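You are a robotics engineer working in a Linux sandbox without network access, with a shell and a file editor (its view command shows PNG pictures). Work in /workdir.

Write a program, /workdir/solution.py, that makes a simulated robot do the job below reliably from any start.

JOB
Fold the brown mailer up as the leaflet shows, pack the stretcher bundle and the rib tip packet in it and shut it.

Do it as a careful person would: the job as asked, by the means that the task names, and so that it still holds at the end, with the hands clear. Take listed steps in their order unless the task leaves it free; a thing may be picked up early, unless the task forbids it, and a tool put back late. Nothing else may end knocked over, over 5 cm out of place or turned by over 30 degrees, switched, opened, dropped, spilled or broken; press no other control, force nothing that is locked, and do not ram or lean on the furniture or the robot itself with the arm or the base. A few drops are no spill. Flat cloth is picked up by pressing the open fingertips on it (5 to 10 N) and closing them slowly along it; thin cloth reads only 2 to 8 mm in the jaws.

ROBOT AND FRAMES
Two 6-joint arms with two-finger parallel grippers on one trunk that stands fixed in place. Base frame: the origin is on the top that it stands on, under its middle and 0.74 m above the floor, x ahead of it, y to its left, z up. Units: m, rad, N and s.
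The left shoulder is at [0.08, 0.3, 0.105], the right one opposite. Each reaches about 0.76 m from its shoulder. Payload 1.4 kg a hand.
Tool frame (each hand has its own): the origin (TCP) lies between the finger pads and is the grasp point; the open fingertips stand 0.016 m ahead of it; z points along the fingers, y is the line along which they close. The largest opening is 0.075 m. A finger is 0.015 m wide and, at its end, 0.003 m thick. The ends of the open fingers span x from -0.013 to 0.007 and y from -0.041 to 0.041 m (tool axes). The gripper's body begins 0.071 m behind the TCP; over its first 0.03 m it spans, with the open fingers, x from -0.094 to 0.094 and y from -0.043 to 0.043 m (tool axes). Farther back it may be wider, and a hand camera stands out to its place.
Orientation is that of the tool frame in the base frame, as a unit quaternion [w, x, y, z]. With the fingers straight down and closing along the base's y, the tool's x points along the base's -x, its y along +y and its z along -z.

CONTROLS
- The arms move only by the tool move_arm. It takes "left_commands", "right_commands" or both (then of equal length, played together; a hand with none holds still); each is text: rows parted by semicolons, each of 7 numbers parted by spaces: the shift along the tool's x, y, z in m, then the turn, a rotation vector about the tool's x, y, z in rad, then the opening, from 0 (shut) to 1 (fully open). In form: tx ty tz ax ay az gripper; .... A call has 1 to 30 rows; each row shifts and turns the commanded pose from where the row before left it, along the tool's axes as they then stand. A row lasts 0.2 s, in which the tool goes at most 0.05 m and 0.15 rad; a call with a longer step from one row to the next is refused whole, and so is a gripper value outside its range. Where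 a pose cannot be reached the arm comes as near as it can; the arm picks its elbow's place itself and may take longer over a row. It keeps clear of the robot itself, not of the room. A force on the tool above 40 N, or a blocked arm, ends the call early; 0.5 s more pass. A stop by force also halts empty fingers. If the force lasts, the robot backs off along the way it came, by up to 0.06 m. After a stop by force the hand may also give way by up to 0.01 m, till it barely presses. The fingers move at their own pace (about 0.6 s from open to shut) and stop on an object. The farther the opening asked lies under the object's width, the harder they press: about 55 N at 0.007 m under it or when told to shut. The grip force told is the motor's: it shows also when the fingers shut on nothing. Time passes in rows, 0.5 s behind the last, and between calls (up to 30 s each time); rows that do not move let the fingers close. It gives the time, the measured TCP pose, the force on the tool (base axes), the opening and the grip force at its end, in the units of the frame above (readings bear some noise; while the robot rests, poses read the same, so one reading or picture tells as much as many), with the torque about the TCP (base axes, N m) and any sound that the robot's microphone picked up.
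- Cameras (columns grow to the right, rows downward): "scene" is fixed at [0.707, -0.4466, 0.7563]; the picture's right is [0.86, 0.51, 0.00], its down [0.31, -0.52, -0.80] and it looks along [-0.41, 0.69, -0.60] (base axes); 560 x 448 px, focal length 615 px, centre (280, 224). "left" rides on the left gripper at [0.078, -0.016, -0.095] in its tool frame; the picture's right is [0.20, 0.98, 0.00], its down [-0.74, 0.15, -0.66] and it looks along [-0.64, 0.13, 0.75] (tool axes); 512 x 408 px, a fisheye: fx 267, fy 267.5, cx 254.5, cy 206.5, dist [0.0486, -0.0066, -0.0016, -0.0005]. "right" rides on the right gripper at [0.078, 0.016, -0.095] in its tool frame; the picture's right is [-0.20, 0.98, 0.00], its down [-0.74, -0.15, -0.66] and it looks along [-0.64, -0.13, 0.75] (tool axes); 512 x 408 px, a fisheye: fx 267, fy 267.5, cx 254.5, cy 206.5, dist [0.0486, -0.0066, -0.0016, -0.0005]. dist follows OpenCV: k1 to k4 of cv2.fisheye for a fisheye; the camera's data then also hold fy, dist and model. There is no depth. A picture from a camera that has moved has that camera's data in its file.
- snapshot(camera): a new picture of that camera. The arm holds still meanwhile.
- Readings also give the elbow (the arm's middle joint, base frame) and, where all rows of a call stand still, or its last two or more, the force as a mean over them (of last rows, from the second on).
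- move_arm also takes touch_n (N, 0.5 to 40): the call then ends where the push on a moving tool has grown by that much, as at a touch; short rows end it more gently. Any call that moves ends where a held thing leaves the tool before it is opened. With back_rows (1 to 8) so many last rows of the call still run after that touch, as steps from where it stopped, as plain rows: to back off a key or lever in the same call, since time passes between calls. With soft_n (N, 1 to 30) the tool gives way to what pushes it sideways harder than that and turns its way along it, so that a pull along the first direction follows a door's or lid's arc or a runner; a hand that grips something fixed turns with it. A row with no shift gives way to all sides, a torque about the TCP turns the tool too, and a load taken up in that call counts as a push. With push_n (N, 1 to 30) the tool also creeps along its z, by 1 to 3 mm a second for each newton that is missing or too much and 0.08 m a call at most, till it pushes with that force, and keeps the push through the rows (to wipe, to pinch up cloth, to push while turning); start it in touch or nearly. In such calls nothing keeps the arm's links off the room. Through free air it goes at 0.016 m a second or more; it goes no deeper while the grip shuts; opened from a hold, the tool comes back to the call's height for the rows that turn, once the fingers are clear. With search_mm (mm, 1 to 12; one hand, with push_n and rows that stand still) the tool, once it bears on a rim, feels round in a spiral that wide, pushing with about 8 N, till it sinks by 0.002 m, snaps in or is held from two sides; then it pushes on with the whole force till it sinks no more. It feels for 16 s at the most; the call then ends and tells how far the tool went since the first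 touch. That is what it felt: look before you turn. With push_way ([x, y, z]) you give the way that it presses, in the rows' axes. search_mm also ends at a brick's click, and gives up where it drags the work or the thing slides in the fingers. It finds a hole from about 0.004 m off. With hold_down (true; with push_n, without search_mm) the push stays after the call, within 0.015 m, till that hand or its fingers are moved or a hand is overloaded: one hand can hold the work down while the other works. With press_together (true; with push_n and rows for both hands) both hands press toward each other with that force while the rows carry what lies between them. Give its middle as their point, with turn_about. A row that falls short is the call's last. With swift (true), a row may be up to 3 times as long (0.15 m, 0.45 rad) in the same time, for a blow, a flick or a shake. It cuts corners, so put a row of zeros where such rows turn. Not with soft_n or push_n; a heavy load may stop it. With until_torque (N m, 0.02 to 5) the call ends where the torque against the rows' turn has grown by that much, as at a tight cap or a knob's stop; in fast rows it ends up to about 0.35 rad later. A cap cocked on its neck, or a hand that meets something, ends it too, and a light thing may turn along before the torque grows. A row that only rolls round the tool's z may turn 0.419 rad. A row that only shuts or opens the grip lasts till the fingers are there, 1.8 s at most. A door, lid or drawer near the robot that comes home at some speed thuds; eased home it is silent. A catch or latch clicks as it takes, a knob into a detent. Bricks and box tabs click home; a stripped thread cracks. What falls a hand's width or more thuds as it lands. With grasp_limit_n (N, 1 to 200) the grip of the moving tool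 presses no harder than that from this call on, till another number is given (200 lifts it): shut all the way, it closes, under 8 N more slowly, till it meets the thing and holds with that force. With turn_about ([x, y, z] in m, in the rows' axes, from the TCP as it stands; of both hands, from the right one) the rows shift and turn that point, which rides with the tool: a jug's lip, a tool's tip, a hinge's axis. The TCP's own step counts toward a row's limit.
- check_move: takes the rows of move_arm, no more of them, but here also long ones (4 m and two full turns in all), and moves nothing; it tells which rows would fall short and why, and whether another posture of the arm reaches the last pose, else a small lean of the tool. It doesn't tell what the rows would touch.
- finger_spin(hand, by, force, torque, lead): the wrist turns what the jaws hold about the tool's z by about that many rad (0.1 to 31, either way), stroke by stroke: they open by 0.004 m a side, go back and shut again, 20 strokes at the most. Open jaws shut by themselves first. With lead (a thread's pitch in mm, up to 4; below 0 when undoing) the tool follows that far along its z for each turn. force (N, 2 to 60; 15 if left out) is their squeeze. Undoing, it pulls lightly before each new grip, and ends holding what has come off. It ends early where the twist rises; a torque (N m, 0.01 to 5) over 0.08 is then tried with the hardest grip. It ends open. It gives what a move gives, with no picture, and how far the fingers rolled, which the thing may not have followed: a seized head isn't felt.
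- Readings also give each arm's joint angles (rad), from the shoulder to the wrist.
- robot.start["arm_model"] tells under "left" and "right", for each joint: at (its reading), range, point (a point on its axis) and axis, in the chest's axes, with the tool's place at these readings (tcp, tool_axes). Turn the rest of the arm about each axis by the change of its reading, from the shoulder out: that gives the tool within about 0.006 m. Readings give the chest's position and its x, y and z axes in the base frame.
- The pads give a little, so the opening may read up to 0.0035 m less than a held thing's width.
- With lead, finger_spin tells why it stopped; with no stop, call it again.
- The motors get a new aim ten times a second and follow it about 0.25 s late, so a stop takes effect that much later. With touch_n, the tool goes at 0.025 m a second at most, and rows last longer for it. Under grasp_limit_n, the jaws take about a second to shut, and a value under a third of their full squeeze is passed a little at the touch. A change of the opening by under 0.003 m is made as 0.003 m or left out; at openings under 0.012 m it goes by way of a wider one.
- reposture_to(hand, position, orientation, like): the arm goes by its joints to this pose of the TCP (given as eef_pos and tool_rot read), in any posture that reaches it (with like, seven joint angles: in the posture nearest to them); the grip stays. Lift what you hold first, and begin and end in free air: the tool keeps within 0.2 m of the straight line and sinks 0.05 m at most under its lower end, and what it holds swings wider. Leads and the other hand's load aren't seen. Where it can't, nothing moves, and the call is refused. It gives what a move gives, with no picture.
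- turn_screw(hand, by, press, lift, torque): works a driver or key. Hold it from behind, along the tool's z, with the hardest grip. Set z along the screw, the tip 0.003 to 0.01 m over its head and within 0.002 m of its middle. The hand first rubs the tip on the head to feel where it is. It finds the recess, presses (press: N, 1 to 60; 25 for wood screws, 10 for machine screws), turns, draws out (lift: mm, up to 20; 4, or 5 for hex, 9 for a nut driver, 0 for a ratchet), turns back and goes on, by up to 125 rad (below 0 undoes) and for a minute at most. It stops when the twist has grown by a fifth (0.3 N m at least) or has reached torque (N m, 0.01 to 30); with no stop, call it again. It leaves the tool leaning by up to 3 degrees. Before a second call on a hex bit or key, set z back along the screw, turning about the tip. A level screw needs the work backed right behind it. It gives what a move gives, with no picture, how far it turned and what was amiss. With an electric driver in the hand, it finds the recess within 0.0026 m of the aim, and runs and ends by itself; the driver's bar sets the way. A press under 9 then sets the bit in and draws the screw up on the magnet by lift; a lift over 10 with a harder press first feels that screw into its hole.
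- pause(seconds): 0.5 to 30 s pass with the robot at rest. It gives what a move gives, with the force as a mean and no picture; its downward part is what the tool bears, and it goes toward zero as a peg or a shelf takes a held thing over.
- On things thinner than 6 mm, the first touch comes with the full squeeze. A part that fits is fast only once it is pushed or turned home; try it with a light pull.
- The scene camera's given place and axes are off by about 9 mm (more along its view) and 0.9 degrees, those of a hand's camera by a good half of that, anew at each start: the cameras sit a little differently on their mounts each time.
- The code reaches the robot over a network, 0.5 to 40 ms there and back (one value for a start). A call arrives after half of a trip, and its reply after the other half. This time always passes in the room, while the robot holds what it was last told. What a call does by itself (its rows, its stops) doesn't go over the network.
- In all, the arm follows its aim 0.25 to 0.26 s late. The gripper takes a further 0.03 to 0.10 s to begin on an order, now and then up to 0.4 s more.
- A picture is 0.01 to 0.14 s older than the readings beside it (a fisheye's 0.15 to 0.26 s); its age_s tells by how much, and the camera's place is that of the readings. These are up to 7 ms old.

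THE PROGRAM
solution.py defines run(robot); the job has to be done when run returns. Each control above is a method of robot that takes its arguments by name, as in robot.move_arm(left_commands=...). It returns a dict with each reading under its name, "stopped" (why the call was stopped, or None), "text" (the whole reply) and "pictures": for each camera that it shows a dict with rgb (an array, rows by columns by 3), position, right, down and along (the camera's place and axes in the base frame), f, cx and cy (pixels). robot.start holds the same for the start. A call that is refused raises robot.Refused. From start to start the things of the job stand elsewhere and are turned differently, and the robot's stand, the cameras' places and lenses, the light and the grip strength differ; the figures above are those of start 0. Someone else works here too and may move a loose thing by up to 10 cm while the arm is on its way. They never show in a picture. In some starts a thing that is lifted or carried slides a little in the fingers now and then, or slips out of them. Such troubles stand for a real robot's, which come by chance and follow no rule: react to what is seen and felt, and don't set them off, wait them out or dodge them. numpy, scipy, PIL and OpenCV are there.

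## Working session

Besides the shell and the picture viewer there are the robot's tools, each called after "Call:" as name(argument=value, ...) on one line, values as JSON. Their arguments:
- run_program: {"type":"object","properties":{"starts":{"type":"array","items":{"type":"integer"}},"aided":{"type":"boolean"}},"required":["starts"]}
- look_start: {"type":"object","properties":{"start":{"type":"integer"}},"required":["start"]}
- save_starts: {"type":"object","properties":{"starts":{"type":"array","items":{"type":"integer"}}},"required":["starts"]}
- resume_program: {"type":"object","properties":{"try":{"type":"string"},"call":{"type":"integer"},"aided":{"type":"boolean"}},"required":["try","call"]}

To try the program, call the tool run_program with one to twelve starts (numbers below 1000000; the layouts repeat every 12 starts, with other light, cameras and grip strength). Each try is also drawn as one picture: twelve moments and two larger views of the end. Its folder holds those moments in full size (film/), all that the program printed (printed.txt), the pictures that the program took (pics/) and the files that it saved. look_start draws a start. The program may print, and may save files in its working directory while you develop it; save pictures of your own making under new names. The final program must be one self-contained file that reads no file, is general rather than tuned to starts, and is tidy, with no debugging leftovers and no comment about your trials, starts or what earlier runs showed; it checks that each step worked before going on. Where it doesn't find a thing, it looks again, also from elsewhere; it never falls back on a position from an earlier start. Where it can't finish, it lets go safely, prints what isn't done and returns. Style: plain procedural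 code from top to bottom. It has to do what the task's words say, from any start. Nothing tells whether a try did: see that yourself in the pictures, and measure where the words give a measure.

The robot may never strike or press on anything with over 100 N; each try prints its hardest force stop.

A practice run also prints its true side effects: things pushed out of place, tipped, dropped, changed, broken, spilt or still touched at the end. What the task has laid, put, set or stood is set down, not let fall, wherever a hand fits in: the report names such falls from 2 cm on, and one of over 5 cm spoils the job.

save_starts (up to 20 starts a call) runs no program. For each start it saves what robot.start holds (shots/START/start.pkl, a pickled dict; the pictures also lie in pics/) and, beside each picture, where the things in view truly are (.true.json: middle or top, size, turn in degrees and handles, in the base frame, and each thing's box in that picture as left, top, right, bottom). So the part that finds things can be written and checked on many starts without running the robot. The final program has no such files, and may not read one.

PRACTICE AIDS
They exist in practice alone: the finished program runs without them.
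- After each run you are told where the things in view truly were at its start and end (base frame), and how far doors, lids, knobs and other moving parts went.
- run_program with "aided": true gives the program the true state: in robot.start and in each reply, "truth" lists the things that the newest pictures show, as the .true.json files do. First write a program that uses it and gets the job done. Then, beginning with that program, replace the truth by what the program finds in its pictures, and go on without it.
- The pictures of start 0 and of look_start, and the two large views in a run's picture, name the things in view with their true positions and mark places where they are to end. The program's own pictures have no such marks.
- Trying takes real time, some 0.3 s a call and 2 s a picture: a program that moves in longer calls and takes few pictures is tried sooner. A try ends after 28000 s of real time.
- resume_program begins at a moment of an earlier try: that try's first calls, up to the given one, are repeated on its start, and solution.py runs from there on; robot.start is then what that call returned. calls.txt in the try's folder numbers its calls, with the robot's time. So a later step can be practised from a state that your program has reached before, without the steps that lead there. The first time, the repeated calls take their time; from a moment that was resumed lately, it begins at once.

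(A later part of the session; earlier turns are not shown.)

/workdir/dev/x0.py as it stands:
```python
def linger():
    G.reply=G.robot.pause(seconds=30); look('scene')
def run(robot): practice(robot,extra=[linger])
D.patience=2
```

Call:
run_program(starts=[109])

```text
start 109: the program ran to its end; ended at 904 s after 397 calls; force stops 0; side effects: none; picture: runs/094_start109/film.png
truly, at the start (base frame, m): brown mailer middle [0.209, -0.174, 0.002], turned 92.0 degrees; stretcher bundle middle [0.059, 0.146, 0.018], turned -179.0 degrees; brown mailer inside top [0.205, -0.174, 0.003], turned 92.0 degrees; rib tip packet middle [0.202, 0.144, 0.019], turned 92.0 degrees; brown mailer left front ear middle [0.298, -0.292, 0.002], turned to -0.0 degrees (shut 90.0, open 0.0); brown mailer front wall middle [0.294, -0.171, 0.002], turned to -0.0 degrees (shut 90.0, open 0.0); brown mailer left outer wall middle [0.214, -0.306, 0.002], turned to -0.0 degrees (shut 90.0, open 0.0); brown mailer left wall top middle [0.215, -0.341, 0.002], turned to 0.0 degrees (shut 90.0, open 0.0); brown mailer left inner wall middle [0.216, -0.375, 0.002], turned to 0.0 degrees (shut 90.0, open 0.0); brown mailer left back ear middle [0.129, -0.298, 0.002], turned to 0.0 degrees (shut 90.0, open 0.0); brown mailer right front ear middle [0.289, -0.05, 0.002], turned to -0.0 degrees (shut 90.0, open 0.0); brown mailer back wall middle [0.124, -0.177, 0.002], turned to -0.0 degrees (shut 90.0, open 0.0); brown mailer right outer wall middle [0.205, -0.041, 0.002], turned to -0.0 degrees (shut 90.0, open 0.0); goods board middle [0.104, 0.146, 0.005], turned 89.0 degrees; brown mailer left lid wing middle [0.044, -0.292, 0.002], turned to 0.0 degrees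 (shut 90.0, open 0.0); brown mailer right back ear middle [0.121, -0.055, 0.002], turned to 0.0 degrees (shut 90.0, open 0.0)
truly, at the end (base frame, m): brown mailer middle [0.272, -0.024, 0.002], turned 85.0 degrees; stretcher bundle middle [0.297, -0.019, 0.012], turned 87.0 degrees; rib tip packet middle [0.249, -0.05, 0.013], turned 87.0 degrees; red rosette middle [0.065, 0.625, 0.021], turned 90.0 degrees; square blue handle middle [0.065, 0.685, 0.037], turned 90.0 degrees; buffer spring middle [0.0, 0.625, 0.022], turned 90.0 degrees; peg board middle [0.0, 0.655, 0.02], turned 90.0 degrees; brown mailer left wall top middle [0.263, -0.121, 0.065], turned to 83.2 degrees (shut 90.0, open 0.0); brown mailer left inner wall middle [0.263, -0.118, 0.034], turned to 96.1 degrees (shut 90.0, open 0.0); goods board middle [0.104, 0.146, 0.005], turned 89.0 degrees; brown mailer right wall top middle [0.281, 0.073, 0.065], turned to 81.8 degrees (shut 90.0, open 0.0)
truly, parts that move: brown mailer left front ear turns from 90 (shut) to 0 (open) degrees: -0 at the start, -27.8 to 172 on the way, 89.5 at the end; brown mailer front wall turns from 90 (shut) to 0 (open) degrees: -0 at the start, -2.8 to 147.9 on the way, 89.2 at the end; brown mailer left outer wall turns from 90 (shut) to 0 (open) degrees: -0 at the start, -0.7 to 90.4 on the way, 89.6 at the end; brown mailer left wall top turns from 90 (shut) to 0 (open) degrees: 0 at the start, 0 to 99.5 on the way, 83.2 at the end; brown mailer left inner wall turns from 90 (shut) to 0 (open) degrees: 0 at the start, 0 to 110.3 on the way, 96.1 at the end; brown mailer left back ear turns from 90 (shut) to 0 (open) degrees: 0 at the start, -3.7 to 172 on the way, 89.5 at the end; brown mailer right front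 ear turns from 90 (shut) to 0 (open) degrees: -0 at the start, -27.8 to 172 on the way, 89.5 at the end; brown mailer back wall turns from 90 (shut) to 0 (open) degrees: -0 at the start, -0.4 to 141.7 on the way, 91.2 at the end
The mailer is folded, packed and shut.
```

View /workdir/runs/094_start109/film.png

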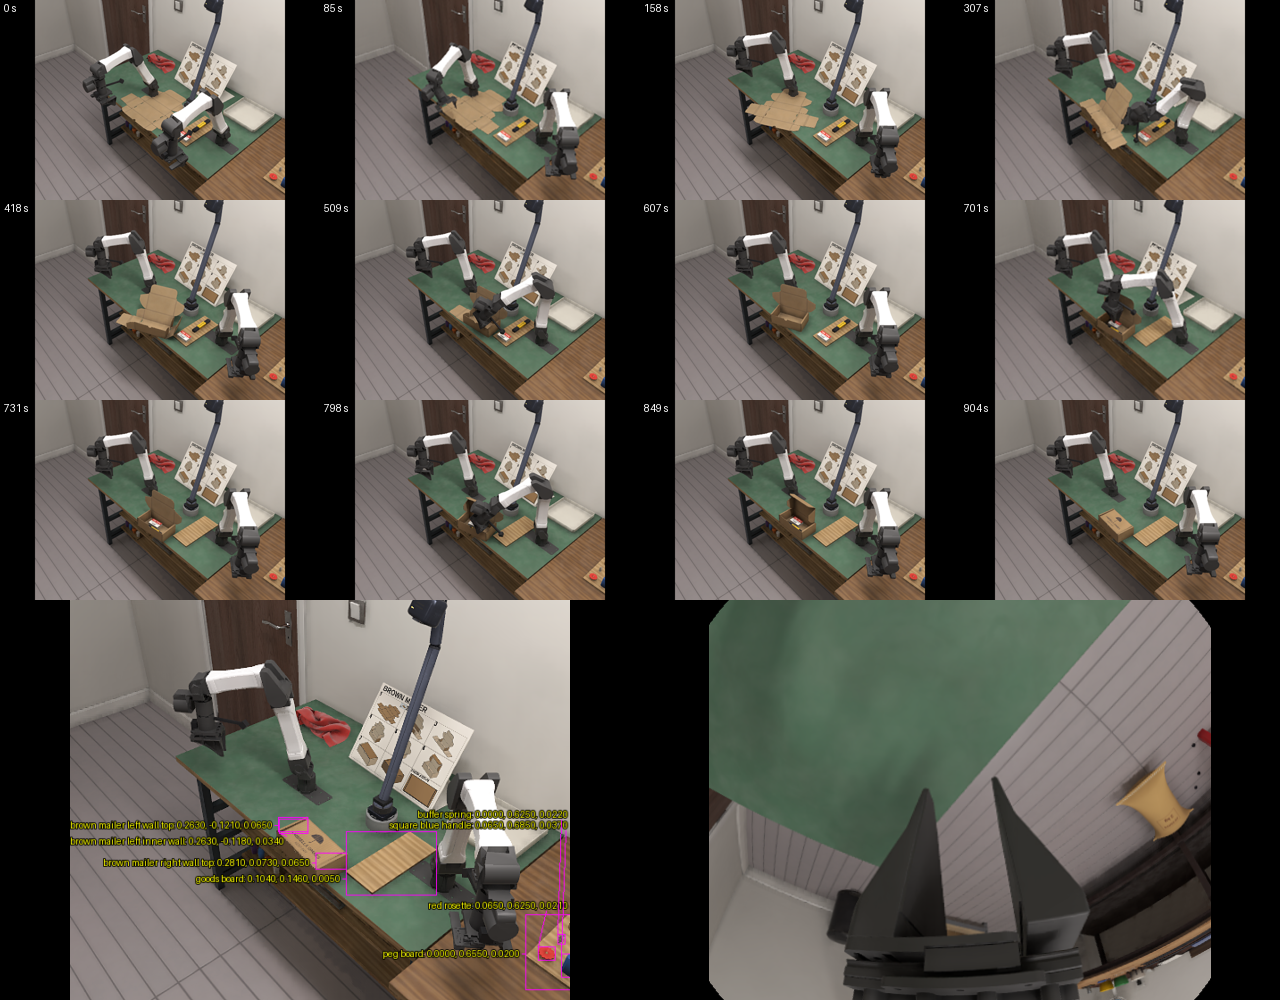

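```bash
cd /workdir && cp solution.py dev/release_094.py && dev/mk dev/x0.py
```

```text
(no output)
```

Call:
run_program(starts=[97,70,65,121,133,130,142,120,122,126,127,131], aided=true)

```text
start 97: the program ran to its end; ended at 963 s after 420 calls; force stops 0; side effects: spares box flap is still touched; picture: runs/095_start97/film.png
truly, at the start (base frame, m): brown mailer middle [0.209, -0.174, 0.002], turned 92.0 degrees; stretcher bundle middle [0.059, 0.146, 0.018], turned -179.0 degrees; brown mailer inside top [0.205, -0.174, 0.003], turned 92.0 degrees; rib tip packet middle [0.202, 0.144, 0.019], turned 92.0 degrees; brown mailer left front ear middle [0.298, -0.292, 0.002], turned to -0.0 degrees (shut 90.0, open 0.0); brown mailer front wall middle [0.294, -0.171, 0.002], turned to -0.0 degrees (shut 90.0, open 0.0); brown mailer left outer wall middle [0.214, -0.306, 0.002], turned to -0.0 degrees (shut 90.0, open 0.0); brown mailer left wall top middle [0.215, -0.341, 0.002], turned to 0.0 degrees (shut 90.0, open 0.0); brown mailer left inner wall middle [0.216, -0.375, 0.002], turned to 0.0 degrees (shut 90.0, open 0.0); brown mailer left back ear middle [0.129, -0.298, 0.002], turned to 0.0 degrees (shut 90.0, open 0.0); brown mailer right front ear middle [0.289, -0.05, 0.002], turned to -0.0 degrees (shut 90.0, open 0.0); brown mailer back wall middle [0.124, -0.177, 0.002], turned to -0.0 degrees (shut 90.0, open 0.0); brown mailer right outer wall middle [0.205, -0.041, 0.002], turned to -0.0 degrees (shut 90.0, open 0.0); goods board middle [0.104, 0.146, 0.005], turned 89.0 degrees; brown mailer left lid wing middle [0.044, -0.292, 0.002], turned to 0.0 degrees (shut 90.0, open 0.0); brown mailer right back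 ear middle [0.121, -0.055, 0.002], turned to 0.0 degrees (shut 90.0, open 0.0)
truly, at the end (base frame, m): brown mailer middle [0.209, 0.015, 0.002], turned 100.0 degrees; stretcher bundle middle [0.236, 0.018, 0.012], turned 100.0 degrees; brown mailer inside top [0.205, 0.015, 0.003], turned 100.0 degrees; rib tip packet middle [0.197, -0.015, 0.013], turned 103.0 degrees; brown mailer left front ear middle [0.255, -0.076, 0.032], turned to 89.5 degrees (shut 90.0, open 0.0); brown mailer left wall top middle [0.225, -0.081, 0.065], turned to 82.5 degrees (shut 90.0, open 0.0); brown mailer left lid wing middle [0.226, -0.073, 0.076], turned to 88.4 degrees (shut 90.0, open 0.0); brown mailer left outer wall middle [0.225, -0.084, 0.033], turned to 89.6 degrees (shut 90.0, open 0.0); brown mailer left inner wall middle [0.224, -0.077, 0.034], turned to 96.8 degrees (shut 90.0, open 0.0); brown mailer left back ear middle [0.195, -0.086, 0.032], turned to 89.5 degrees (shut 90.0, open 0.0); brown mailer front wall middle [0.262, 0.024, 0.033], turned to 89.1 degrees (shut 90.0, open 0.0); brown mailer tuck flap middle [0.266, 0.025, 0.116], turned to 54.0 degrees (shut 90.0, open 0.0); brown mailer lid middle [0.198, 0.013, 0.095], turned to 54.4 degrees (shut 90.0, open 0.0); brown mailer back wall middle [0.155, 0.006, 0.033], turned to 90.1 degrees (shut 90.0, open 0.0); brown mailer right lid wing middle [0.196, 0.104, 0.076], turned to 88.6 degrees (shut 90.0, open 0.0); brown mailer right front ear middle [0.223, 0.117, 0.032], turned to 89.5 degrees (shut 90.0, open 0.0)
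truly, parts that move: brown mailer left front ear turns from 90 (shut) to 0 (open) degrees: -0 at the start, -26.2 to 172 on the way, 89.5 at the end; brown mailer front wall turns from 90 (shut) to 0 (open) degrees: -0 at the start, -3 to 147.4 on the way, 89.1 at the end; brown mailer left outer wall turns from 90 (shut) to 0 (open) degrees: -0 at the start, -1 to 90.4 on the way, 89.6 at the end; brown mailer left wall top turns from 90 (shut) to 0 (open) degrees: 0 at the start, 0 to 99.4 on the way, 82.5 at the end; brown mailer left inner wall turns from 90 (shut) to 0 (open) degrees: 0 at the start, 0 to 105.1 on the way, 96.8 at the end; brown mailer left back ear turns from 90 (shut) to 0 (open) degrees: 0 at the start, -4 to 172 on the way, 89.5 at the end; brown mailer right front ear turns from 90 (shut) to 0 (open) degrees: -0 at the start, -26.2 to 172 on the way, 89.5 at the end; brown mailer back wall turns from 90 (shut) to 0 (open) degrees: -0 at the start, -0.2 to 142.1 on the way, 90.1 at the end
FAILED in the lid: RuntimeError('enough') 420 ['398 the lid: the lid does not stay shut.', '413 the lid: the lid does not stay shut.', '420 the lid: the right hand has no hold of the card.']

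start 70: the program ran to its end; ended at 901 s after 381 calls; force stops 0; side effects: none; picture: runs/095_start70/film.png
truly, at the start (base frame, m): brown mailer middle [0.238, -0.134, 0.002], turned 110.0 degrees; stretcher bundle middle [0.125, 0.153, 0.018], turned -172.0 degrees; brown mailer inside top [0.234, -0.135, 0.003], turned 110.0 degrees; rib tip packet middle [0.267, 0.168, 0.019], turned 99.0 degrees; brown mailer left front ear middle [0.359, -0.219, 0.002], turned to -0.0 degrees (shut 90.0, open 0.0); brown mailer left inner wall middle [0.307, -0.323, 0.002], turned to 0.0 degrees (shut 90.0, open 0.0); brown mailer left wall top middle [0.295, -0.291, 0.002], turned to 0.0 degrees (shut 90.0, open 0.0); brown mailer left outer wall middle [0.283, -0.258, 0.002], turned to -0.0 degrees (shut 90.0, open 0.0); brown mailer left back ear middle [0.201, -0.276, 0.002], turned to 0.0 degrees (shut 90.0, open 0.0); brown mailer front wall middle [0.318, -0.104, 0.002], turned to 0.0 degrees (shut 90.0, open 0.0); goods board middle [0.17, 0.158, 0.005], turned 96.0 degrees; brown mailer back wall middle [0.157, -0.163, 0.002], turned to -0.0 degrees (shut 90.0, open 0.0); brown mailer left lid wing middle [0.117, -0.298, 0.002], turned to 0.0 degrees (shut 90.0, open 0.0); brown mailer right front ear middle [0.275, 0.009, 0.002], turned to -0.0 degrees (shut 90.0, open 0.0); brown mailer lid middle [0.079, -0.192, 0.002], turned to -0.0 degrees (shut 90.0, open 0.0); brown mailer right outer wall middle [0.192, -0.009, 0.002], turned to -0.0 degrees (shut 90.0, open 0.0)
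truly, at the end (base frame, m): brown mailer middle [0.271, -0.031, 0.002], turned 92.0 degrees; stretcher bundle middle [0.295, -0.032, 0.012], turned 88.0 degrees; rib tip packet middle [0.25, -0.015, 0.013], turned 91.0 degrees; goods board middle [0.17, 0.158, 0.005], turned 96.0 degrees; brown mailer left wall top middle [0.273, -0.128, 0.065], turned to 84.3 degrees (shut 90.0, open 0.0); brown mailer left outer wall middle [0.273, -0.132, 0.033], turned to 89.6 degrees (shut 90.0, open 0.0); brown mailer left inner wall middle [0.273, -0.124, 0.034], turned to 95.0 degrees (shut 90.0, open 0.0)
truly, parts that move: brown mailer left front ear turns from 90 (shut) to 0 (open) degrees: -0 at the start, -27.6 to 172 on the way, 89.5 at the end; brown mailer left inner wall turns from 90 (shut) to 0 (open) degrees: 0 at the start, 0 to 110.1 on the way, 95 at the end; brown mailer left wall top turns from 90 (shut) to 0 (open) degrees: 0 at the start, 0 to 99.5 on the way, 84.3 at the end; brown mailer left outer wall turns from 90 (shut) to 0 (open) degrees: -0 at the start, -0.6 to 90.4 on the way, 89.6 at the end; brown mailer left back ear turns from 90 (shut) to 0 (open) degrees: 0 at the start, -3.5 to 172 on the way, 89.5 at the end; brown mailer front wall turns from 90 (shut) to 0 (open) degrees: 0 at the start, -2.7 to 147.8 on the way, 89.2 at the end; brown mailer back wall turns from 90 (shut) to 0 (open) degrees: -0 at the start, -0.5 to 143.1 on the way, 91.2 at the end; brown mailer left lid wing turns from 90 (shut) to 0 (open) degrees: 0 at the start, -0.5 to 172 on the way, 89.1 at the end
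all done 381 []

start 65: the program ran to its end; ended at 951 s after 409 calls; force stops 0; side effects: none; picture: runs/095_start65/film.png
truly, at the start (base frame, m): brown mailer middle [0.166, 0.118, 0.002], turned 87.0 degrees; stretcher bundle middle [0.071, 0.634, 0.018], turned 77.0 degrees; brown mailer inside top [0.162, 0.118, 0.003], turned 87.0 degrees; rib tip packet middle [0.034, 0.496, 0.019], turned -12.0 degrees; brown mailer right front ear middle [0.258, 0.234, 0.002], turned to -0.0 degrees (shut 90.0, open 0.0); brown mailer right inner wall middle [0.178, 0.319, 0.002], turned to 0.0 degrees (shut 90.0, open 0.0); brown mailer right wall top middle [0.176, 0.285, 0.002], turned to 0.0 degrees (shut 90.0, open 0.0); brown mailer right outer wall middle [0.174, 0.25, 0.002], turned to -0.0 degrees (shut 90.0, open 0.0); brown mailer front wall middle [0.251, 0.113, 0.002], turned to 0.0 degrees (shut 90.0, open 0.0); brown mailer right back ear middle [0.09, 0.244, 0.002], turned to 0.0 degrees (shut 90.0, open 0.0); brown mailer left inner wall middle [0.154, -0.084, 0.002], turned to 0.0 degrees (shut 90.0, open 0.0); brown mailer left front ear middle [0.243, -0.008, 0.002], turned to -0.0 degrees (shut 90.0, open 0.0); brown mailer left wall top middle [0.156, -0.049, 0.002], turned to 0.0 degrees (shut 90.0, open 0.0); brown mailer back wall middle [0.081, 0.123, 0.002], turned to -0.0 degrees (shut 90.0, open 0.0); brown mailer left outer wall middle [0.158, -0.015, 0.002], turned to -0.0 degrees (shut 90.0, open 0.0); brown mailer right lid wing middle [0.004, 0.24, 0.002], turned to 0.0 degrees (shut 90.0, open 0.0)
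truly, at the end (base frame, m): brown mailer middle [0.266, 0.026, 0.002], turned 87.0 degrees; stretcher bundle middle [0.285, 0.027, 0.012], turned -93.0 degrees; rib tip packet middle [0.24, 0.053, 0.013], turned 86.0 degrees; goods board middle [0.059, 0.59, 0.005], turned -15.0 degrees; white tray middle [-0.245, 0.665, 0.015], turned 90.0 degrees
truly, parts that move: brown mailer right front ear turns from 90 (shut) to 0 (open) degrees: -0 at the start, -27.8 to 172 on the way, 89.5 at the end; brown mailer right inner wall turns from 90 (shut) to 0 (open) degrees: 0 at the start, 0 to 109.4 on the way, 96.3 at the end; brown mailer right wall top turns from 90 (shut) to 0 (open) degrees: 0 at the start, 0 to 99.5 on the way, 83 at the end; brown mailer right outer wall turns from 90 (shut) to 0 (open) degrees: -0 at the start, -0.5 to 90.4 on the way, 89.6 at the end; brown mailer front wall turns from 90 (shut) to 0 (open) degrees: 0 at the start, -3 to 148.3 on the way, 89.3 at the end; brown mailer right back ear turns from 90 (shut) to 0 (open) degrees: 0 at the start, -1.7 to 172 on the way, 89.5 at the end; brown mailer left inner wall turns from 90 (shut) to 0 (open) degrees: 0 at the start, 0 to 110.7 on the way, 98 at the end; brown mailer left front ear turns from 90 (shut) to 0 (open) degrees: -0 at the start, -27.8 to 172 on the way, 89.5 at the end
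all done 409 ['117 the back wall: the left hand has no hold of the card.']

start 121: the program ran to its end; ended at 950 s after 394 calls; force stops 0; side effects: none; picture: runs/095_start121/film.png
truly, at the start (base frame, m): brown mailer middle [0.209, -0.174, 0.002], turned 92.0 degrees; stretcher bundle middle [0.059, 0.146, 0.018], turned -179.0 degrees; brown mailer inside top [0.205, -0.174, 0.003], turned 92.0 degrees; rib tip packet middle [0.202, 0.144, 0.019], turned 92.0 degrees; brown mailer left front ear middle [0.298, -0.292, 0.002], turned to -0.0 degrees (shut 90.0, open 0.0); brown mailer front wall middle [0.294, -0.171, 0.002], turned to -0.0 degrees (shut 90.0, open 0.0); brown mailer left outer wall middle [0.214, -0.306, 0.002], turned to -0.0 degrees (shut 90.0, open 0.0); brown mailer left wall top middle [0.215, -0.341, 0.002], turned to 0.0 degrees (shut 90.0, open 0.0); brown mailer left inner wall middle [0.216, -0.375, 0.002], turned to 0.0 degrees (shut 90.0, open 0.0); brown mailer left back ear middle [0.129, -0.298, 0.002], turned to 0.0 degrees (shut 90.0, open 0.0); brown mailer right front ear middle [0.289, -0.05, 0.002], turned to -0.0 degrees (shut 90.0, open 0.0); brown mailer back wall middle [0.124, -0.177, 0.002], turned to -0.0 degrees (shut 90.0, open 0.0); brown mailer right outer wall middle [0.205, -0.041, 0.002], turned to -0.0 degrees (shut 90.0, open 0.0); goods board middle [0.104, 0.146, 0.005], turned 89.0 degrees; brown mailer right inner wall middle [0.202, 0.028, 0.002], turned to 0.0 degrees (shut 90.0, open 0.0); brown mailer right wall top middle [0.203, -0.006, 0.002], turned to 0.0 degrees (shut 90.0, open 0.0)
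truly, at the end (base frame, m): brown mailer middle [0.253, -0.032, 0.002], turned 91.0 degrees; stretcher bundle middle [0.276, -0.026, 0.012], turned 93.0 degrees; rib tip packet middle [0.232, -0.054, 0.013], turned 96.0 degrees; brown mailer left wall top middle [0.255, -0.13, 0.065], turned to 84.3 degrees (shut 90.0, open 0.0); brown mailer left outer wall middle [0.255, -0.133, 0.033], turned to 89.6 degrees (shut 90.0, open 0.0); brown mailer left inner wall middle [0.255, -0.126, 0.034], turned to 95.0 degrees (shut 90.0, open 0.0); goods board middle [0.103, 0.149, 0.005], turned 91.0 degrees
truly, parts that move: brown mailer left front ear turns from 90 (shut) to 0 (open) degrees: -0 at the start, -26.9 to 172 on the way, 89.5 at the end; brown mailer front wall turns from 90 (shut) to 0 (open) degrees: -0 at the start, -3.1 to 147.6 on the way, 89.2 at the end; brown mailer left outer wall turns from 90 (shut) to 0 (open) degrees: -0 at the start, -1 to 90.4 on the way, 89.6 at the end; brown mailer left wall top turns from 90 (shut) to 0 (open) degrees: 0 at the start, -0.1 to 99.5 on the way, 84.3 at the end; brown mailer left inner wall turns from 90 (shut) to 0 (open) degrees: 0 at the start, 0 to 108.1 on the way, 95 at the end; brown mailer left back ear turns from 90 (shut) to 0 (open) degrees: 0 at the start, -4 to 172 on the way, 89.5 at the end; brown mailer right front ear turns from 90 (shut) to 0 (open) degrees: -0 at the start, -26.9 to 172 on the way, 89.5 at the end; brown mailer back wall turns from 90 (shut) to 0 (open) degrees: -0 at the start, -0.3 to 141.8 on the way, 91.2 at the end
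all done 394 []

start 133: the program ran to its end; ended at 938 s after 392 calls; force stops 0; side effects: none; picture: runs/095_start133/film.png
truly, at the start (base frame, m): brown mailer middle [0.209, -0.174, 0.002], turned 92.0 degrees; stretcher bundle middle [0.059, 0.146, 0.018], turned -179.0 degrees; brown mailer inside top [0.205, -0.174, 0.003], turned 92.0 degrees; rib tip packet middle [0.202, 0.144, 0.019], turned 92.0 degrees; brown mailer left front ear middle [0.298, -0.292, 0.002], turned to -0.0 degrees (shut 90.0, open 0.0); brown mailer front wall middle [0.294, -0.171, 0.002], turned to -0.0 degrees (shut 90.0, open 0.0); brown mailer left outer wall middle [0.214, -0.306, 0.002], turned to -0.0 degrees (shut 90.0, open 0.0); brown mailer left wall top middle [0.215, -0.341, 0.002], turned to 0.0 degrees (shut 90.0, open 0.0); brown mailer left inner wall middle [0.216, -0.375, 0.002], turned to 0.0 degrees (shut 90.0, open 0.0); brown mailer left back ear middle [0.129, -0.298, 0.002], turned to 0.0 degrees (shut 90.0, open 0.0); brown mailer right front ear middle [0.289, -0.05, 0.002], turned to -0.0 degrees (shut 90.0, open 0.0); brown mailer back wall middle [0.124, -0.177, 0.002], turned to -0.0 degrees (shut 90.0, open 0.0); brown mailer right outer wall middle [0.205, -0.041, 0.002], turned to -0.0 degrees (shut 90.0, open 0.0); goods board middle [0.104, 0.146, 0.005], turned 89.0 degrees; brown mailer right inner wall middle [0.202, 0.028, 0.002], turned to 0.0 degrees (shut 90.0, open 0.0); brown mailer right wall top middle [0.203, -0.006, 0.002], turned to 0.0 degrees (shut 90.0, open 0.0)
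truly, at the end (base frame, m): brown mailer middle [0.266, -0.025, 0.002], turned 90.0 degrees; stretcher bundle middle [0.287, -0.026, 0.012], turned 89.0 degrees; rib tip packet middle [0.242, -0.049, 0.013], turned 92.0 degrees; red rosette middle [0.065, 0.625, 0.021], turned 90.0 degrees; square blue handle middle [0.065, 0.685, 0.037], turned 90.0 degrees; peg board middle [0.0, 0.655, 0.02], turned 90.0 degrees; top notch middle [0.0, 0.685, 0.016], turned 90.0 degrees; brown mailer left wall top middle [0.266, -0.123, 0.065], turned to 81.8 degrees (shut 90.0, open 0.0); brown mailer left outer wall middle [0.266, -0.126, 0.033], turned to 89.6 degrees (shut 90.0, open 0.0); brown mailer left inner wall middle [0.266, -0.119, 0.035], turned to 97.5 degrees (shut 90.0, open 0.0); goods board middle [0.104, 0.145, 0.005], turned 89.0 degrees; brown mailer right wall top middle [0.267, 0.073, 0.065], turned to 83.1 degrees (shut 90.0, open 0.0)
truly, parts that move: brown mailer left front ear turns from 90 (shut) to 0 (open) degrees: -0 at the start, -27.8 to 172 on the way, 89.5 at the end; brown mailer front wall turns from 90 (shut) to 0 (open) degrees: -0 at the start, -2.5 to 148.3 on the way, 89.2 at the end; brown mailer left outer wall turns from 90 (shut) to 0 (open) degrees: -0 at the start, -0.5 to 90.4 on the way, 89.6 at the end; brown mailer left wall top turns from 90 (shut) to 0 (open) degrees: 0 at the start, 0 to 99.4 on the way, 81.8 at the end; brown mailer left inner wall turns from 90 (shut) to 0 (open) degrees: 0 at the start, 0 to 106 on the way, 97.5 at the end; brown mailer left back ear turns from 90 (shut) to 0 (open) degrees: 0 at the start, -3.7 to 172 on the way, 89.5 at the end; brown mailer right front ear turns from 90 (shut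) to 0 (open) degrees: -0 at the start, -27.8 to 172 on the way, 89.5 at the end; brown mailer back wall turns from 90 (shut) to 0 (open) degrees: -0 at the start, -0.4 to 141.6 on the way, 91.2 at the end
all done 392 []

start 130: the program ran to its end; ended at 915 s after 382 calls; force stops 0; side effects: none; picture: runs/095_start130/film.png
truly, at the start (base frame, m): brown mailer middle [0.238, -0.134, 0.002], turned 110.0 degrees; stretcher bundle middle [0.125, 0.153, 0.018], turned -172.0 degrees; brown mailer inside top [0.234, -0.135, 0.003], turned 110.0 degrees; rib tip packet middle [0.267, 0.168, 0.019], turned 99.0 degrees; brown mailer left front ear middle [0.359, -0.219, 0.002], turned to -0.0 degrees (shut 90.0, open 0.0); brown mailer left inner wall middle [0.307, -0.323, 0.002], turned to 0.0 degrees (shut 90.0, open 0.0); brown mailer left wall top middle [0.295, -0.291, 0.002], turned to 0.0 degrees (shut 90.0, open 0.0); brown mailer left outer wall middle [0.283, -0.258, 0.002], turned to -0.0 degrees (shut 90.0, open 0.0); brown mailer left back ear middle [0.201, -0.276, 0.002], turned to 0.0 degrees (shut 90.0, open 0.0); brown mailer front wall middle [0.318, -0.104, 0.002], turned to 0.0 degrees (shut 90.0, open 0.0); goods board middle [0.17, 0.158, 0.005], turned 96.0 degrees; brown mailer back wall middle [0.157, -0.163, 0.002], turned to -0.0 degrees (shut 90.0, open 0.0); brown mailer left lid wing middle [0.117, -0.298, 0.002], turned to 0.0 degrees (shut 90.0, open 0.0); brown mailer right front ear middle [0.275, 0.009, 0.002], turned to -0.0 degrees (shut 90.0, open 0.0); brown mailer right inner wall middle [0.169, 0.056, 0.002], turned to 0.0 degrees (shut 90.0, open 0.0); brown mailer lid middle [0.079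, -0.192, 0.002], turned to -0.0 degrees (shut 90.0, open 0.0)
truly, at the end (base frame, m): brown mailer middle [0.272, -0.03, 0.002], turned 91.0 degrees; stretcher bundle middle [0.291, -0.032, 0.012], turned 90.0 degrees; goods board middle [0.17, 0.158, 0.005], turned 96.0 degrees; brown mailer left wall top middle [0.274, -0.128, 0.065], turned to 82.1 degrees (shut 90.0, open 0.0); brown mailer left outer wall middle [0.274, -0.131, 0.033], turned to 89.6 degrees (shut 90.0, open 0.0); brown mailer left inner wall middle [0.274, -0.124, 0.035], turned to 97.2 degrees (shut 90.0, open 0.0)
truly, parts that move: brown mailer left front ear turns from 90 (shut) to 0 (open) degrees: -0 at the start, -26.8 to 172 on the way, 89.5 at the end; brown mailer left inner wall turns from 90 (shut) to 0 (open) degrees: 0 at the start, 0 to 103.3 on the way, 97.2 at the end; brown mailer left wall top turns from 90 (shut) to 0 (open) degrees: 0 at the start, 0 to 97.4 on the way, 82.1 at the end; brown mailer left outer wall turns from 90 (shut) to 0 (open) degrees: -0 at the start, -0.7 to 90.4 on the way, 89.6 at the end; brown mailer left back ear turns from 90 (shut) to 0 (open) degrees: 0 at the start, -3.6 to 172 on the way, 89.5 at the end; brown mailer front wall turns from 90 (shut) to 0 (open) degrees: 0 at the start, -2.9 to 147.6 on the way, 89.2 at the end; brown mailer back wall turns from 90 (shut) to 0 (open) degrees: -0 at the start, -0.4 to 143.7 on the way, 91.2 at the end; brown mailer left lid wing turns from 90 (shut) to 0 (open) degrees: 0 at the start, 0 to 172 on the way, 89.1 at the end
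all done 382 []

start 142: the program ran to its end; ended at 916 s after 389 calls; force stops 0; side effects: none; picture: runs/095_start142/film.png
truly, at the start (base frame, m): brown mailer middle [0.238, -0.134, 0.002], turned 110.0 degrees; stretcher bundle middle [0.125, 0.153, 0.018], turned -172.0 degrees; brown mailer inside top [0.234, -0.135, 0.003], turned 110.0 degrees; rib tip packet middle [0.267, 0.168, 0.019], turned 99.0 degrees; brown mailer left front ear middle [0.359, -0.219, 0.002], turned to -0.0 degrees (shut 90.0, open 0.0); brown mailer left inner wall middle [0.307, -0.323, 0.002], turned to 0.0 degrees (shut 90.0, open 0.0); brown mailer left wall top middle [0.295, -0.291, 0.002], turned to 0.0 degrees (shut 90.0, open 0.0); brown mailer left outer wall middle [0.283, -0.258, 0.002], turned to -0.0 degrees (shut 90.0, open 0.0); brown mailer left back ear middle [0.201, -0.276, 0.002], turned to 0.0 degrees (shut 90.0, open 0.0); brown mailer front wall middle [0.318, -0.104, 0.002], turned to 0.0 degrees (shut 90.0, open 0.0); goods board middle [0.17, 0.158, 0.005], turned 96.0 degrees; brown mailer back wall middle [0.157, -0.163, 0.002], turned to -0.0 degrees (shut 90.0, open 0.0); brown mailer left lid wing middle [0.117, -0.298, 0.002], turned to 0.0 degrees (shut 90.0, open 0.0); brown mailer right front ear middle [0.275, 0.009, 0.002], turned to -0.0 degrees (shut 90.0, open 0.0); brown mailer lid middle [0.079, -0.192, 0.002], turned to -0.0 degrees (shut 90.0, open 0.0); brown mailer tuck flap middle [0.003, -0.219, 0.002], turned to -0.0 degrees (shut 90.0, open 0.0)
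truly, at the end (base frame, m): brown mailer middle [0.278, -0.023, 0.002], turned 90.0 degrees; stretcher bundle middle [0.298, -0.024, 0.012], turned 89.0 degrees; goods board middle [0.17, 0.158, 0.005], turned 96.0 degrees; brown mailer left wall top middle [0.278, -0.121, 0.065], turned to 83.5 degrees (shut 90.0, open 0.0); brown mailer left outer wall middle [0.278, -0.124, 0.033], turned to 89.6 degrees (shut 90.0, open 0.0); brown mailer left inner wall middle [0.278, -0.117, 0.034], turned to 95.8 degrees (shut 90.0, open 0.0)
truly, parts that move: brown mailer left front ear turns from 90 (shut) to 0 (open) degrees: -0 at the start, -25.5 to 172 on the way, 89.5 at the end; brown mailer left inner wall turns from 90 (shut) to 0 (open) degrees: 0 at the start, 0 to 111 on the way, 95.8 at the end; brown mailer left wall top turns from 90 (shut) to 0 (open) degrees: 0 at the start, 0 to 99.5 on the way, 83.5 at the end; brown mailer left outer wall turns from 90 (shut) to 0 (open) degrees: -0 at the start, -0.8 to 90.4 on the way, 89.6 at the end; brown mailer left back ear turns from 90 (shut) to 0 (open) degrees: 0 at the start, -3.1 to 172 on the way, 89.5 at the end; brown mailer front wall turns from 90 (shut) to 0 (open) degrees: 0 at the start, -3.1 to 147.2 on the way, 89.2 at the end; brown mailer back wall turns from 90 (shut) to 0 (open) degrees: -0 at the start, -0.8 to 142.8 on the way, 91.2 at the end; brown mailer left lid wing turns from 90 (shut) to 0 (open) degrees: 0 at the start, 0 to 172 on the way, 89.1 at the end
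all done 389 []

start 120: the program ran to its end; ended at 865 s after 368 calls; force stops 0; side effects: none; picture: runs/095_start120/film.png
truly, at the start (base frame, m): brown mailer middle [0.257, 0.204, 0.002], turned 52.0 degrees; stretcher bundle middle [0.125, 0.55, 0.018], turned -177.0 degrees; brown mailer inside top [0.254, 0.206, 0.003], turned 52.0 degrees; rib tip packet middle [0.268, 0.552, 0.019], turned 94.0 degrees; brown mailer right front ear middle [0.398, 0.248, 0.002], turned to -0.0 degrees (shut 90.0, open 0.0); brown mailer right wall top middle [0.36, 0.336, 0.002], turned to 0.0 degrees (shut 90.0, open 0.0); brown mailer right outer wall middle [0.338, 0.308, 0.002], turned to -0.0 degrees (shut 90.0, open 0.0); brown mailer right inner wall middle [0.381, 0.363, 0.002], turned to 0.0 degrees (shut 90.0, open 0.0); brown mailer right back ear middle [0.265, 0.351, 0.002], turned to 0.0 degrees (shut 90.0, open 0.0); brown mailer front wall middle [0.324, 0.151, 0.002], turned to 0.0 degrees (shut 90.0, open 0.0); brown mailer back wall middle [0.189, 0.256, 0.002], turned to -0.0 degrees (shut 90.0, open 0.0); brown mailer right lid wing middle [0.193, 0.397, 0.002], turned to 0.0 degrees (shut 90.0, open 0.0); brown mailer lid middle [0.123, 0.308, 0.002], turned to -0.0 degrees (shut 90.0, open 0.0); brown mailer left front ear middle [0.249, 0.056, 0.002], turned to -0.0 degrees (shut 90.0, open 0.0); brown mailer left outer wall middle [0.175, 0.099, 0.002], turned to -0.0 degrees (shut 90.0, open 0.0); brown mailer left back ear middle [0.116, 0.16, 0.002], turned to 0.0 degrees (shut 90.0, open 0.0)
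truly, at the end (base frame, m): brown mailer middle [0.281, 0.022, 0.002], turned 87.0 degrees; stretcher bundle middle [0.301, 0.026, 0.012], turned -92.0 degrees; rib tip packet middle [0.257, 0.045, 0.013], turned -95.0 degrees; goods board middle [0.17, 0.551, 0.005], turned 91.0 degrees; brown mailer right wall top middle [0.286, 0.119, 0.065], turned to 83.7 degrees (shut 90.0, open 0.0); brown mailer right outer wall middle [0.286, 0.123, 0.033], turned to 89.6 degrees (shut 90.0, open 0.0); brown mailer right inner wall middle [0.286, 0.116, 0.034], turned to 95.6 degrees (shut 90.0, open 0.0); brown mailer right lid wing middle [0.285, 0.112, 0.039], turned to 89.1 degrees (shut 90.0, open 0.0); white tray middle [-0.145, 0.665, 0.015], turned 90.0 degrees
truly, parts that move: brown mailer right front ear turns from 90 (shut) to 0 (open) degrees: -0 at the start, -27.8 to 172 on the way, 89.5 at the end; brown mailer right wall top turns from 90 (shut) to 0 (open) degrees: 0 at the start, 0 to 99.4 on the way, 83.7 at the end; brown mailer right outer wall turns from 90 (shut) to 0 (open) degrees: -0 at the start, -0.9 to 90.4 on the way, 89.6 at the end; brown mailer right inner wall turns from 90 (shut) to 0 (open) degrees: 0 at the start, 0 to 108.5 on the way, 95.6 at the end; brown mailer right back ear turns from 90 (shut) to 0 (open) degrees: 0 at the start, -4 to 172 on the way, 89.5 at the end; brown mailer front wall turns from 90 (shut) to 0 (open) degrees: 0 at the start, -3.2 to 148 on the way, 89.2 at the end; brown mailer back wall turns from 90 (shut) to 0 (open) degrees: -0 at the start, -0.4 to 143.7 on the way, 91.2 at the end; brown mailer right lid wing turns from 90 (shut) to 0 (open) degrees: 0 at the start, 0 to 172 on the way, 89.1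 at the end
all done 368 []

start 122: the program ran to its end; ended at 839 s after 364 calls; force stops 0; side effects: none; picture: runs/095_start122/film.png
truly, at the start (base frame, m): brown mailer middle [0.21, 0.158, 0.002], turned 59.0 degrees; stretcher bundle middle [0.123, 0.602, 0.018], turned 104.0 degrees; brown mailer inside top [0.206, 0.161, 0.003], turned 59.0 degrees; rib tip packet middle [0.154, 0.462, 0.019], turned 15.0 degrees; brown mailer right inner wall middle [0.314, 0.331, 0.002], turned to 0.0 degrees (shut 90.0, open 0.0); brown mailer right front ear middle [0.344, 0.219, 0.002], turned to -0.0 degrees (shut 90.0, open 0.0); brown mailer right wall top middle [0.296, 0.302, 0.002], turned to 0.0 degrees (shut 90.0, open 0.0); brown mailer right outer wall middle [0.278, 0.272, 0.002], turned to -0.0 degrees (shut 90.0, open 0.0); brown mailer right back ear middle [0.2, 0.306, 0.002], turned to 0.0 degrees (shut 90.0, open 0.0); brown mailer front wall middle [0.283, 0.114, 0.002], turned to 0.0 degrees (shut 90.0, open 0.0); brown mailer back wall middle [0.136, 0.203, 0.002], turned to -0.0 degrees (shut 90.0, open 0.0); brown mailer right lid wing middle [0.123, 0.343, 0.002], turned to 0.0 degrees (shut 90.0, open 0.0); brown mailer left front ear middle [0.219, 0.011, 0.002], turned to -0.0 degrees (shut 90.0, open 0.0); brown mailer lid middle [0.065, 0.246, 0.002], turned to -0.0 degrees (shut 90.0, open 0.0); brown mailer left outer wall middle [0.141, 0.045, 0.002], turned to -0.0 degrees (shut 90.0, open 0.0); goods board middle [0.133, 0.558, 0.005], turned 12.0 degrees
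truly, at the end (base frame, m): brown mailer middle [0.294, 0.021, 0.002], turned 88.0 degrees; stretcher bundle middle [0.312, 0.026, 0.012], turned -93.0 degrees; rib tip packet middle [0.268, 0.045, 0.013], turned -94.0 degrees; goods board middle [0.133, 0.558, 0.005], turned 12.0 degrees; brown mailer right wall top middle [0.297, 0.118, 0.065], turned to 82.0 degrees (shut 90.0, open 0.0); brown mailer right outer wall middle [0.297, 0.122, 0.033], turned to 89.6 degrees (shut 90.0, open 0.0); brown mailer right inner wall middle [0.297, 0.115, 0.035], turned to 97.2 degrees (shut 90.0, open 0.0); brown mailer right lid wing middle [0.296, 0.111, 0.039], turned to 89.1 degrees (shut 90.0, open 0.0)
truly, parts that move: brown mailer right inner wall turns from 90 (shut) to 0 (open) degrees: 0 at the start, 0 to 109.4 on the way, 97.2 at the end; brown mailer right front ear turns from 90 (shut) to 0 (open) degrees: -0 at the start, -25.1 to 172 on the way, 89.5 at the end; brown mailer right wall top turns from 90 (shut) to 0 (open) degrees: 0 at the start, 0 to 99.4 on the way, 82 at the end; brown mailer right outer wall turns from 90 (shut) to 0 (open) degrees: -0 at the start, -0.7 to 90.4 on the way, 89.6 at the end; brown mailer right back ear turns from 90 (shut) to 0 (open) degrees: 0 at the start, -3.3 to 172 on the way, 89.5 at the end; brown mailer front wall turns from 90 (shut) to 0 (open) degrees: 0 at the start, -2.8 to 147 on the way, 89.1 at the end; brown mailer back wall turns from 90 (shut) to 0 (open) degrees: -0 at the start, -0.2 to 144 on the way, 91 at the end; brown mailer right lid wing turns from 90 (shut) to 0 (open) degrees: 0 at the start, 0 to 172 on the way, 89.1 at the end
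all done 364 []

start 126: the program ran to its end; ended at 939 s after 400 calls; force stops 0; side effects: none; picture: runs/095_start126/film.png
truly, at the start (base frame, m): brown mailer middle [0.213, 0.127, 0.002], turned 96.0 degrees; stretcher bundle middle [0.155, 0.599, 0.018], turned 43.0 degrees; brown mailer inside top [0.209, 0.126, 0.003], turned 96.0 degrees; rib tip packet middle [0.048, 0.504, 0.019], turned -46.0 degrees; brown mailer right front ear middle [0.284, 0.257, 0.002], turned to -0.0 degrees (shut 90.0, open 0.0); brown mailer front wall middle [0.298, 0.136, 0.002], turned to 0.0 degrees (shut 90.0, open 0.0); brown mailer right outer wall middle [0.199, 0.258, 0.002], turned to -0.0 degrees (shut 90.0, open 0.0); brown mailer right wall top middle [0.195, 0.293, 0.002], turned to 0.0 degrees (shut 90.0, open 0.0); brown mailer right inner wall middle [0.191, 0.327, 0.002], turned to 0.0 degrees (shut 90.0, open 0.0); brown mailer left inner wall middle [0.235, -0.074, 0.002], turned to 0.0 degrees (shut 90.0, open 0.0); brown mailer right back ear middle [0.116, 0.238, 0.002], turned to 0.0 degrees (shut 90.0, open 0.0); brown mailer left front ear middle [0.31, 0.015, 0.002], turned to -0.0 degrees (shut 90.0, open 0.0); brown mailer left wall top middle [0.232, -0.04, 0.002], turned to 0.0 degrees (shut 90.0, open 0.0); brown mailer back wall middle [0.128, 0.117, 0.002], turned to -0.0 degrees (shut 90.0, open 0.0); brown mailer left outer wall middle [0.228, -0.005, 0.002], turned to -0.0 degrees (shut 90.0, open 0.0); brown mailer right lid wing middle [0.032, 0.22, 0.002], turned to 0.0 degrees (shut 90.0, open 0.0)
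truly, at the end (base frame, m): brown mailer middle [0.276, 0.032, 0.002], turned 91.0 degrees; stretcher bundle middle [0.294, 0.033, 0.012], turned -90.0 degrees; rib tip packet middle [0.249, 0.049, 0.013], turned 90.0 degrees; goods board middle [0.124, 0.572, 0.005], turned -49.0 degrees; white tray middle [-0.195, 0.615, 0.015], turned 90.0 degrees
truly, parts that move: brown mailer right front ear turns from 90 (shut) to 0 (open) degrees: -0 at the start, -27.8 to 172 on the way, 89.5 at the end; brown mailer front wall turns from 90 (shut) to 0 (open) degrees: 0 at the start, -3.2 to 148.3 on the way, 89.2 at the end; brown mailer right outer wall turns from 90 (shut) to 0 (open) degrees: -0 at the start, -0.8 to 90.4 on the way, 89.6 at the end; brown mailer right wall top turns from 90 (shut) to 0 (open) degrees: 0 at the start, 0 to 99.4 on the way, 82.6 at the end; brown mailer right inner wall turns from 90 (shut) to 0 (open) degrees: 0 at the start, 0 to 109.8 on the way, 96.7 at the end; brown mailer left inner wall turns from 90 (shut) to 0 (open) degrees: 0 at the start, 0 to 108.1 on the way, 97.2 at the end; brown mailer right back ear turns from 90 (shut) to 0 (open) degrees: 0 at the start, -14.9 to 172 on the way, 89.5 at the end; brown mailer left front ear turns from 90 (shut) to 0 (open) degrees: -0 at the start, -27.8 to 172 on the way, 89.5 at the end
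all done 400 []

start 127: the program ran to its end; ended at 940 s after 403 calls; force stops 0; side effects: none; picture: runs/095_start127/film.png
truly, at the start (base frame, m): brown mailer middle [0.179, 0.129, 0.002], turned 113.0 degrees; stretcher bundle middle [0.109, 0.504, 0.018], turned -178.0 degrees; brown mailer inside top [0.176, 0.128, 0.003], turned 113.0 degrees; rib tip packet middle [0.252, 0.505, 0.019], turned 93.0 degrees; brown mailer right front ear middle [0.21, 0.274, 0.002], turned to -0.0 degrees (shut 90.0, open 0.0); brown mailer front wall middle [0.258, 0.162, 0.002], turned to 0.0 degrees (shut 90.0, open 0.0); brown mailer left front ear middle [0.304, 0.05, 0.002], turned to -0.0 degrees (shut 90.0, open 0.0); brown mailer right outer wall middle [0.128, 0.251, 0.002], turned to -0.0 degrees (shut 90.0, open 0.0); brown mailer left inner wall middle [0.258, -0.056, 0.002], turned to 0.0 degrees (shut 90.0, open 0.0); brown mailer right wall top middle [0.114, 0.283, 0.002], turned to 0.0 degrees (shut 90.0, open 0.0); brown mailer right inner wall middle [0.101, 0.315, 0.002], turned to 0.0 degrees (shut 90.0, open 0.0); brown mailer left wall top middle [0.244, -0.025, 0.002], turned to 0.0 degrees (shut 90.0, open 0.0); goods board middle [0.154, 0.504, 0.005], turned 90.0 degrees; brown mailer left outer wall middle [0.231, 0.007, 0.002], turned to -0.0 degrees (shut 90.0, open 0.0); brown mailer right back ear middle [0.055, 0.208, 0.002], turned to 0.0 degrees (shut 90.0, open 0.0); brown mailer back wall middle [0.1, 0.096, 0.002], turned to -0.0 degrees (shut 90.0, open 0.0)
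truly, at the end (base frame, m): brown mailer middle [0.287, 0.03, 0.002], turned 90.0 degrees; stretcher bundle middle [0.309, 0.03, 0.012], turned -91.0 degrees; rib tip packet middle [0.263, 0.042, 0.013], turned -90.0 degrees; goods board middle [0.154, 0.504, 0.005], turned 90.0 degrees; white tray middle [-0.195, 0.615, 0.015], turned 90.0 degrees
truly, parts that move: brown mailer right front ear turns from 90 (shut) to 0 (open) degrees: -0 at the start, -27.8 to 172 on the way, 89.5 at the end; brown mailer front wall turns from 90 (shut) to 0 (open) degrees: 0 at the start, -3 to 148 on the way, 89.2 at the end; brown mailer left front ear turns from 90 (shut) to 0 (open) degrees: -0 at the start, -27.8 to 172 on the way, 89.5 at the end; brown mailer right outer wall turns from 90 (shut) to 0 (open) degrees: -0 at the start, -1 to 90.4 on the way, 89.6 at the end; brown mailer left inner wall turns from 90 (shut) to 0 (open) degrees: 0 at the start, 0 to 110.3 on the way, 97.8 at the end; brown mailer right wall top turns from 90 (shut) to 0 (open) degrees: 0 at the start, 0 to 99.4 on the way, 83.6 at the end; brown mailer right inner wall turns from 90 (shut) to 0 (open) degrees: 0 at the start, 0 to 104.7 on the way, 95.7 at the end; brown mailer left wall top turns from 90 (shut) to 0 (open) degrees: 0 at the start, -0.2 to 97.1 on the way, 81.5 at the end
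all done 403 []

start 131: the program ran to its end; ended at 855 s after 365 calls; force stops 0; side effects: none; picture: runs/095_start131/film.png
truly, at the start (base frame, m): brown mailer middle [0.242, 0.194, 0.002], turned 78.0 degrees; stretcher bundle middle [0.154, 0.603, 0.018], turned 115.0 degrees; brown mailer inside top [0.238, 0.195, 0.003], turned 78.0 degrees; rib tip packet middle [0.21, 0.471, 0.019], turned 26.0 degrees; goods board middle [0.172, 0.561, 0.005], turned 23.0 degrees; white tray middle [-0.195, 0.615, 0.015], turned 90.0 degrees; buffer spring middle [0.05, 0.975, 0.022], turned 90.0 degrees; short shaft middle [-0.015, 0.975, 0.097], turned 90.0 degrees; red rosette middle [0.115, 0.975, 0.021], turned 90.0 degrees; brown mailer right lid wing middle [0.1, 0.34, 0.002], turned to 0.0 degrees (shut 90.0, open 0.0); brown mailer right inner wall middle [0.285, 0.391, 0.002], turned to 0.0 degrees (shut 90.0, open 0.0); peg board middle [0.05, 1.005, 0.02], turned 90.0 degrees; brown mailer right back ear middle [0.186, 0.33, 0.002], turned to 0.0 degrees (shut 90.0, open 0.0); brown mailer left inner wall middle [0.199, -0.003, 0.002], turned to 0.0 degrees (shut 90.0, open 0.0); brown mailer right wall top middle [0.278, 0.357, 0.002], turned to 0.0 degrees (shut 90.0, open 0.0); square blue handle middle [0.115, 1.035, 0.037], turned 90.0 degrees
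truly, at the end (base frame, m): brown mailer middle [0.271, 0.03, 0.002], turned 87.0 degrees; stretcher bundle middle [0.293, 0.029, 0.012], turned -91.0 degrees; rib tip packet middle [0.248, 0.046, 0.013], turned -92.0 degrees; goods board middle [0.172, 0.561, 0.005], turned 23.0 degrees; brown mailer right wall top middle [0.275, 0.127, 0.065], turned to 83.1 degrees (shut 90.0, open 0.0); brown mailer right outer wall middle [0.275, 0.13, 0.033], turned to 89.6 degrees (shut 90.0, open 0.0); brown mailer right inner wall middle [0.275, 0.123, 0.034], turned to 96.2 degrees (shut 90.0, open 0.0); brown mailer right lid wing middle [0.274, 0.119, 0.039], turned to 89.1 degrees (shut 90.0, open 0.0)
truly, parts that move: brown mailer right lid wing turns from 90 (shut) to 0 (open) degrees: 0 at the start, 0 to 172 on the way, 89.1 at the end; brown mailer right inner wall turns from 90 (shut) to 0 (open) degrees: 0 at the start, 0 to 104.9 on the way, 96.2 at the end; brown mailer right back ear turns from 90 (shut) to 0 (open) degrees: 0 at the start, -3.9 to 172 on the way, 89.5 at the end; brown mailer left inner wall turns from 90 (shut) to 0 (open) degrees: 0 at the start, 0 to 110.5 on the way, 97 at the end; brown mailer right wall top turns from 90 (shut) to 0 (open) degrees: 0 at the start, 0 to 99.5 on the way, 83.1 at the end; brown mailer right outer wall turns from 90 (shut) to 0 (open) degrees: -0 at the start, -0.4 to 90.4 on the way, 89.6 at the end; brown mailer right front ear turns from 90 (shut) to 0 (open) degrees: -0 at the start, -27.8 to 172 on the way, 89.5 at the end; brown mailer back wall turns from 90 (shut) to 0 (open) degrees: -0 at the start, -0.5 to 143.8 on the way, 91.2 at the end
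all done 365 []
```

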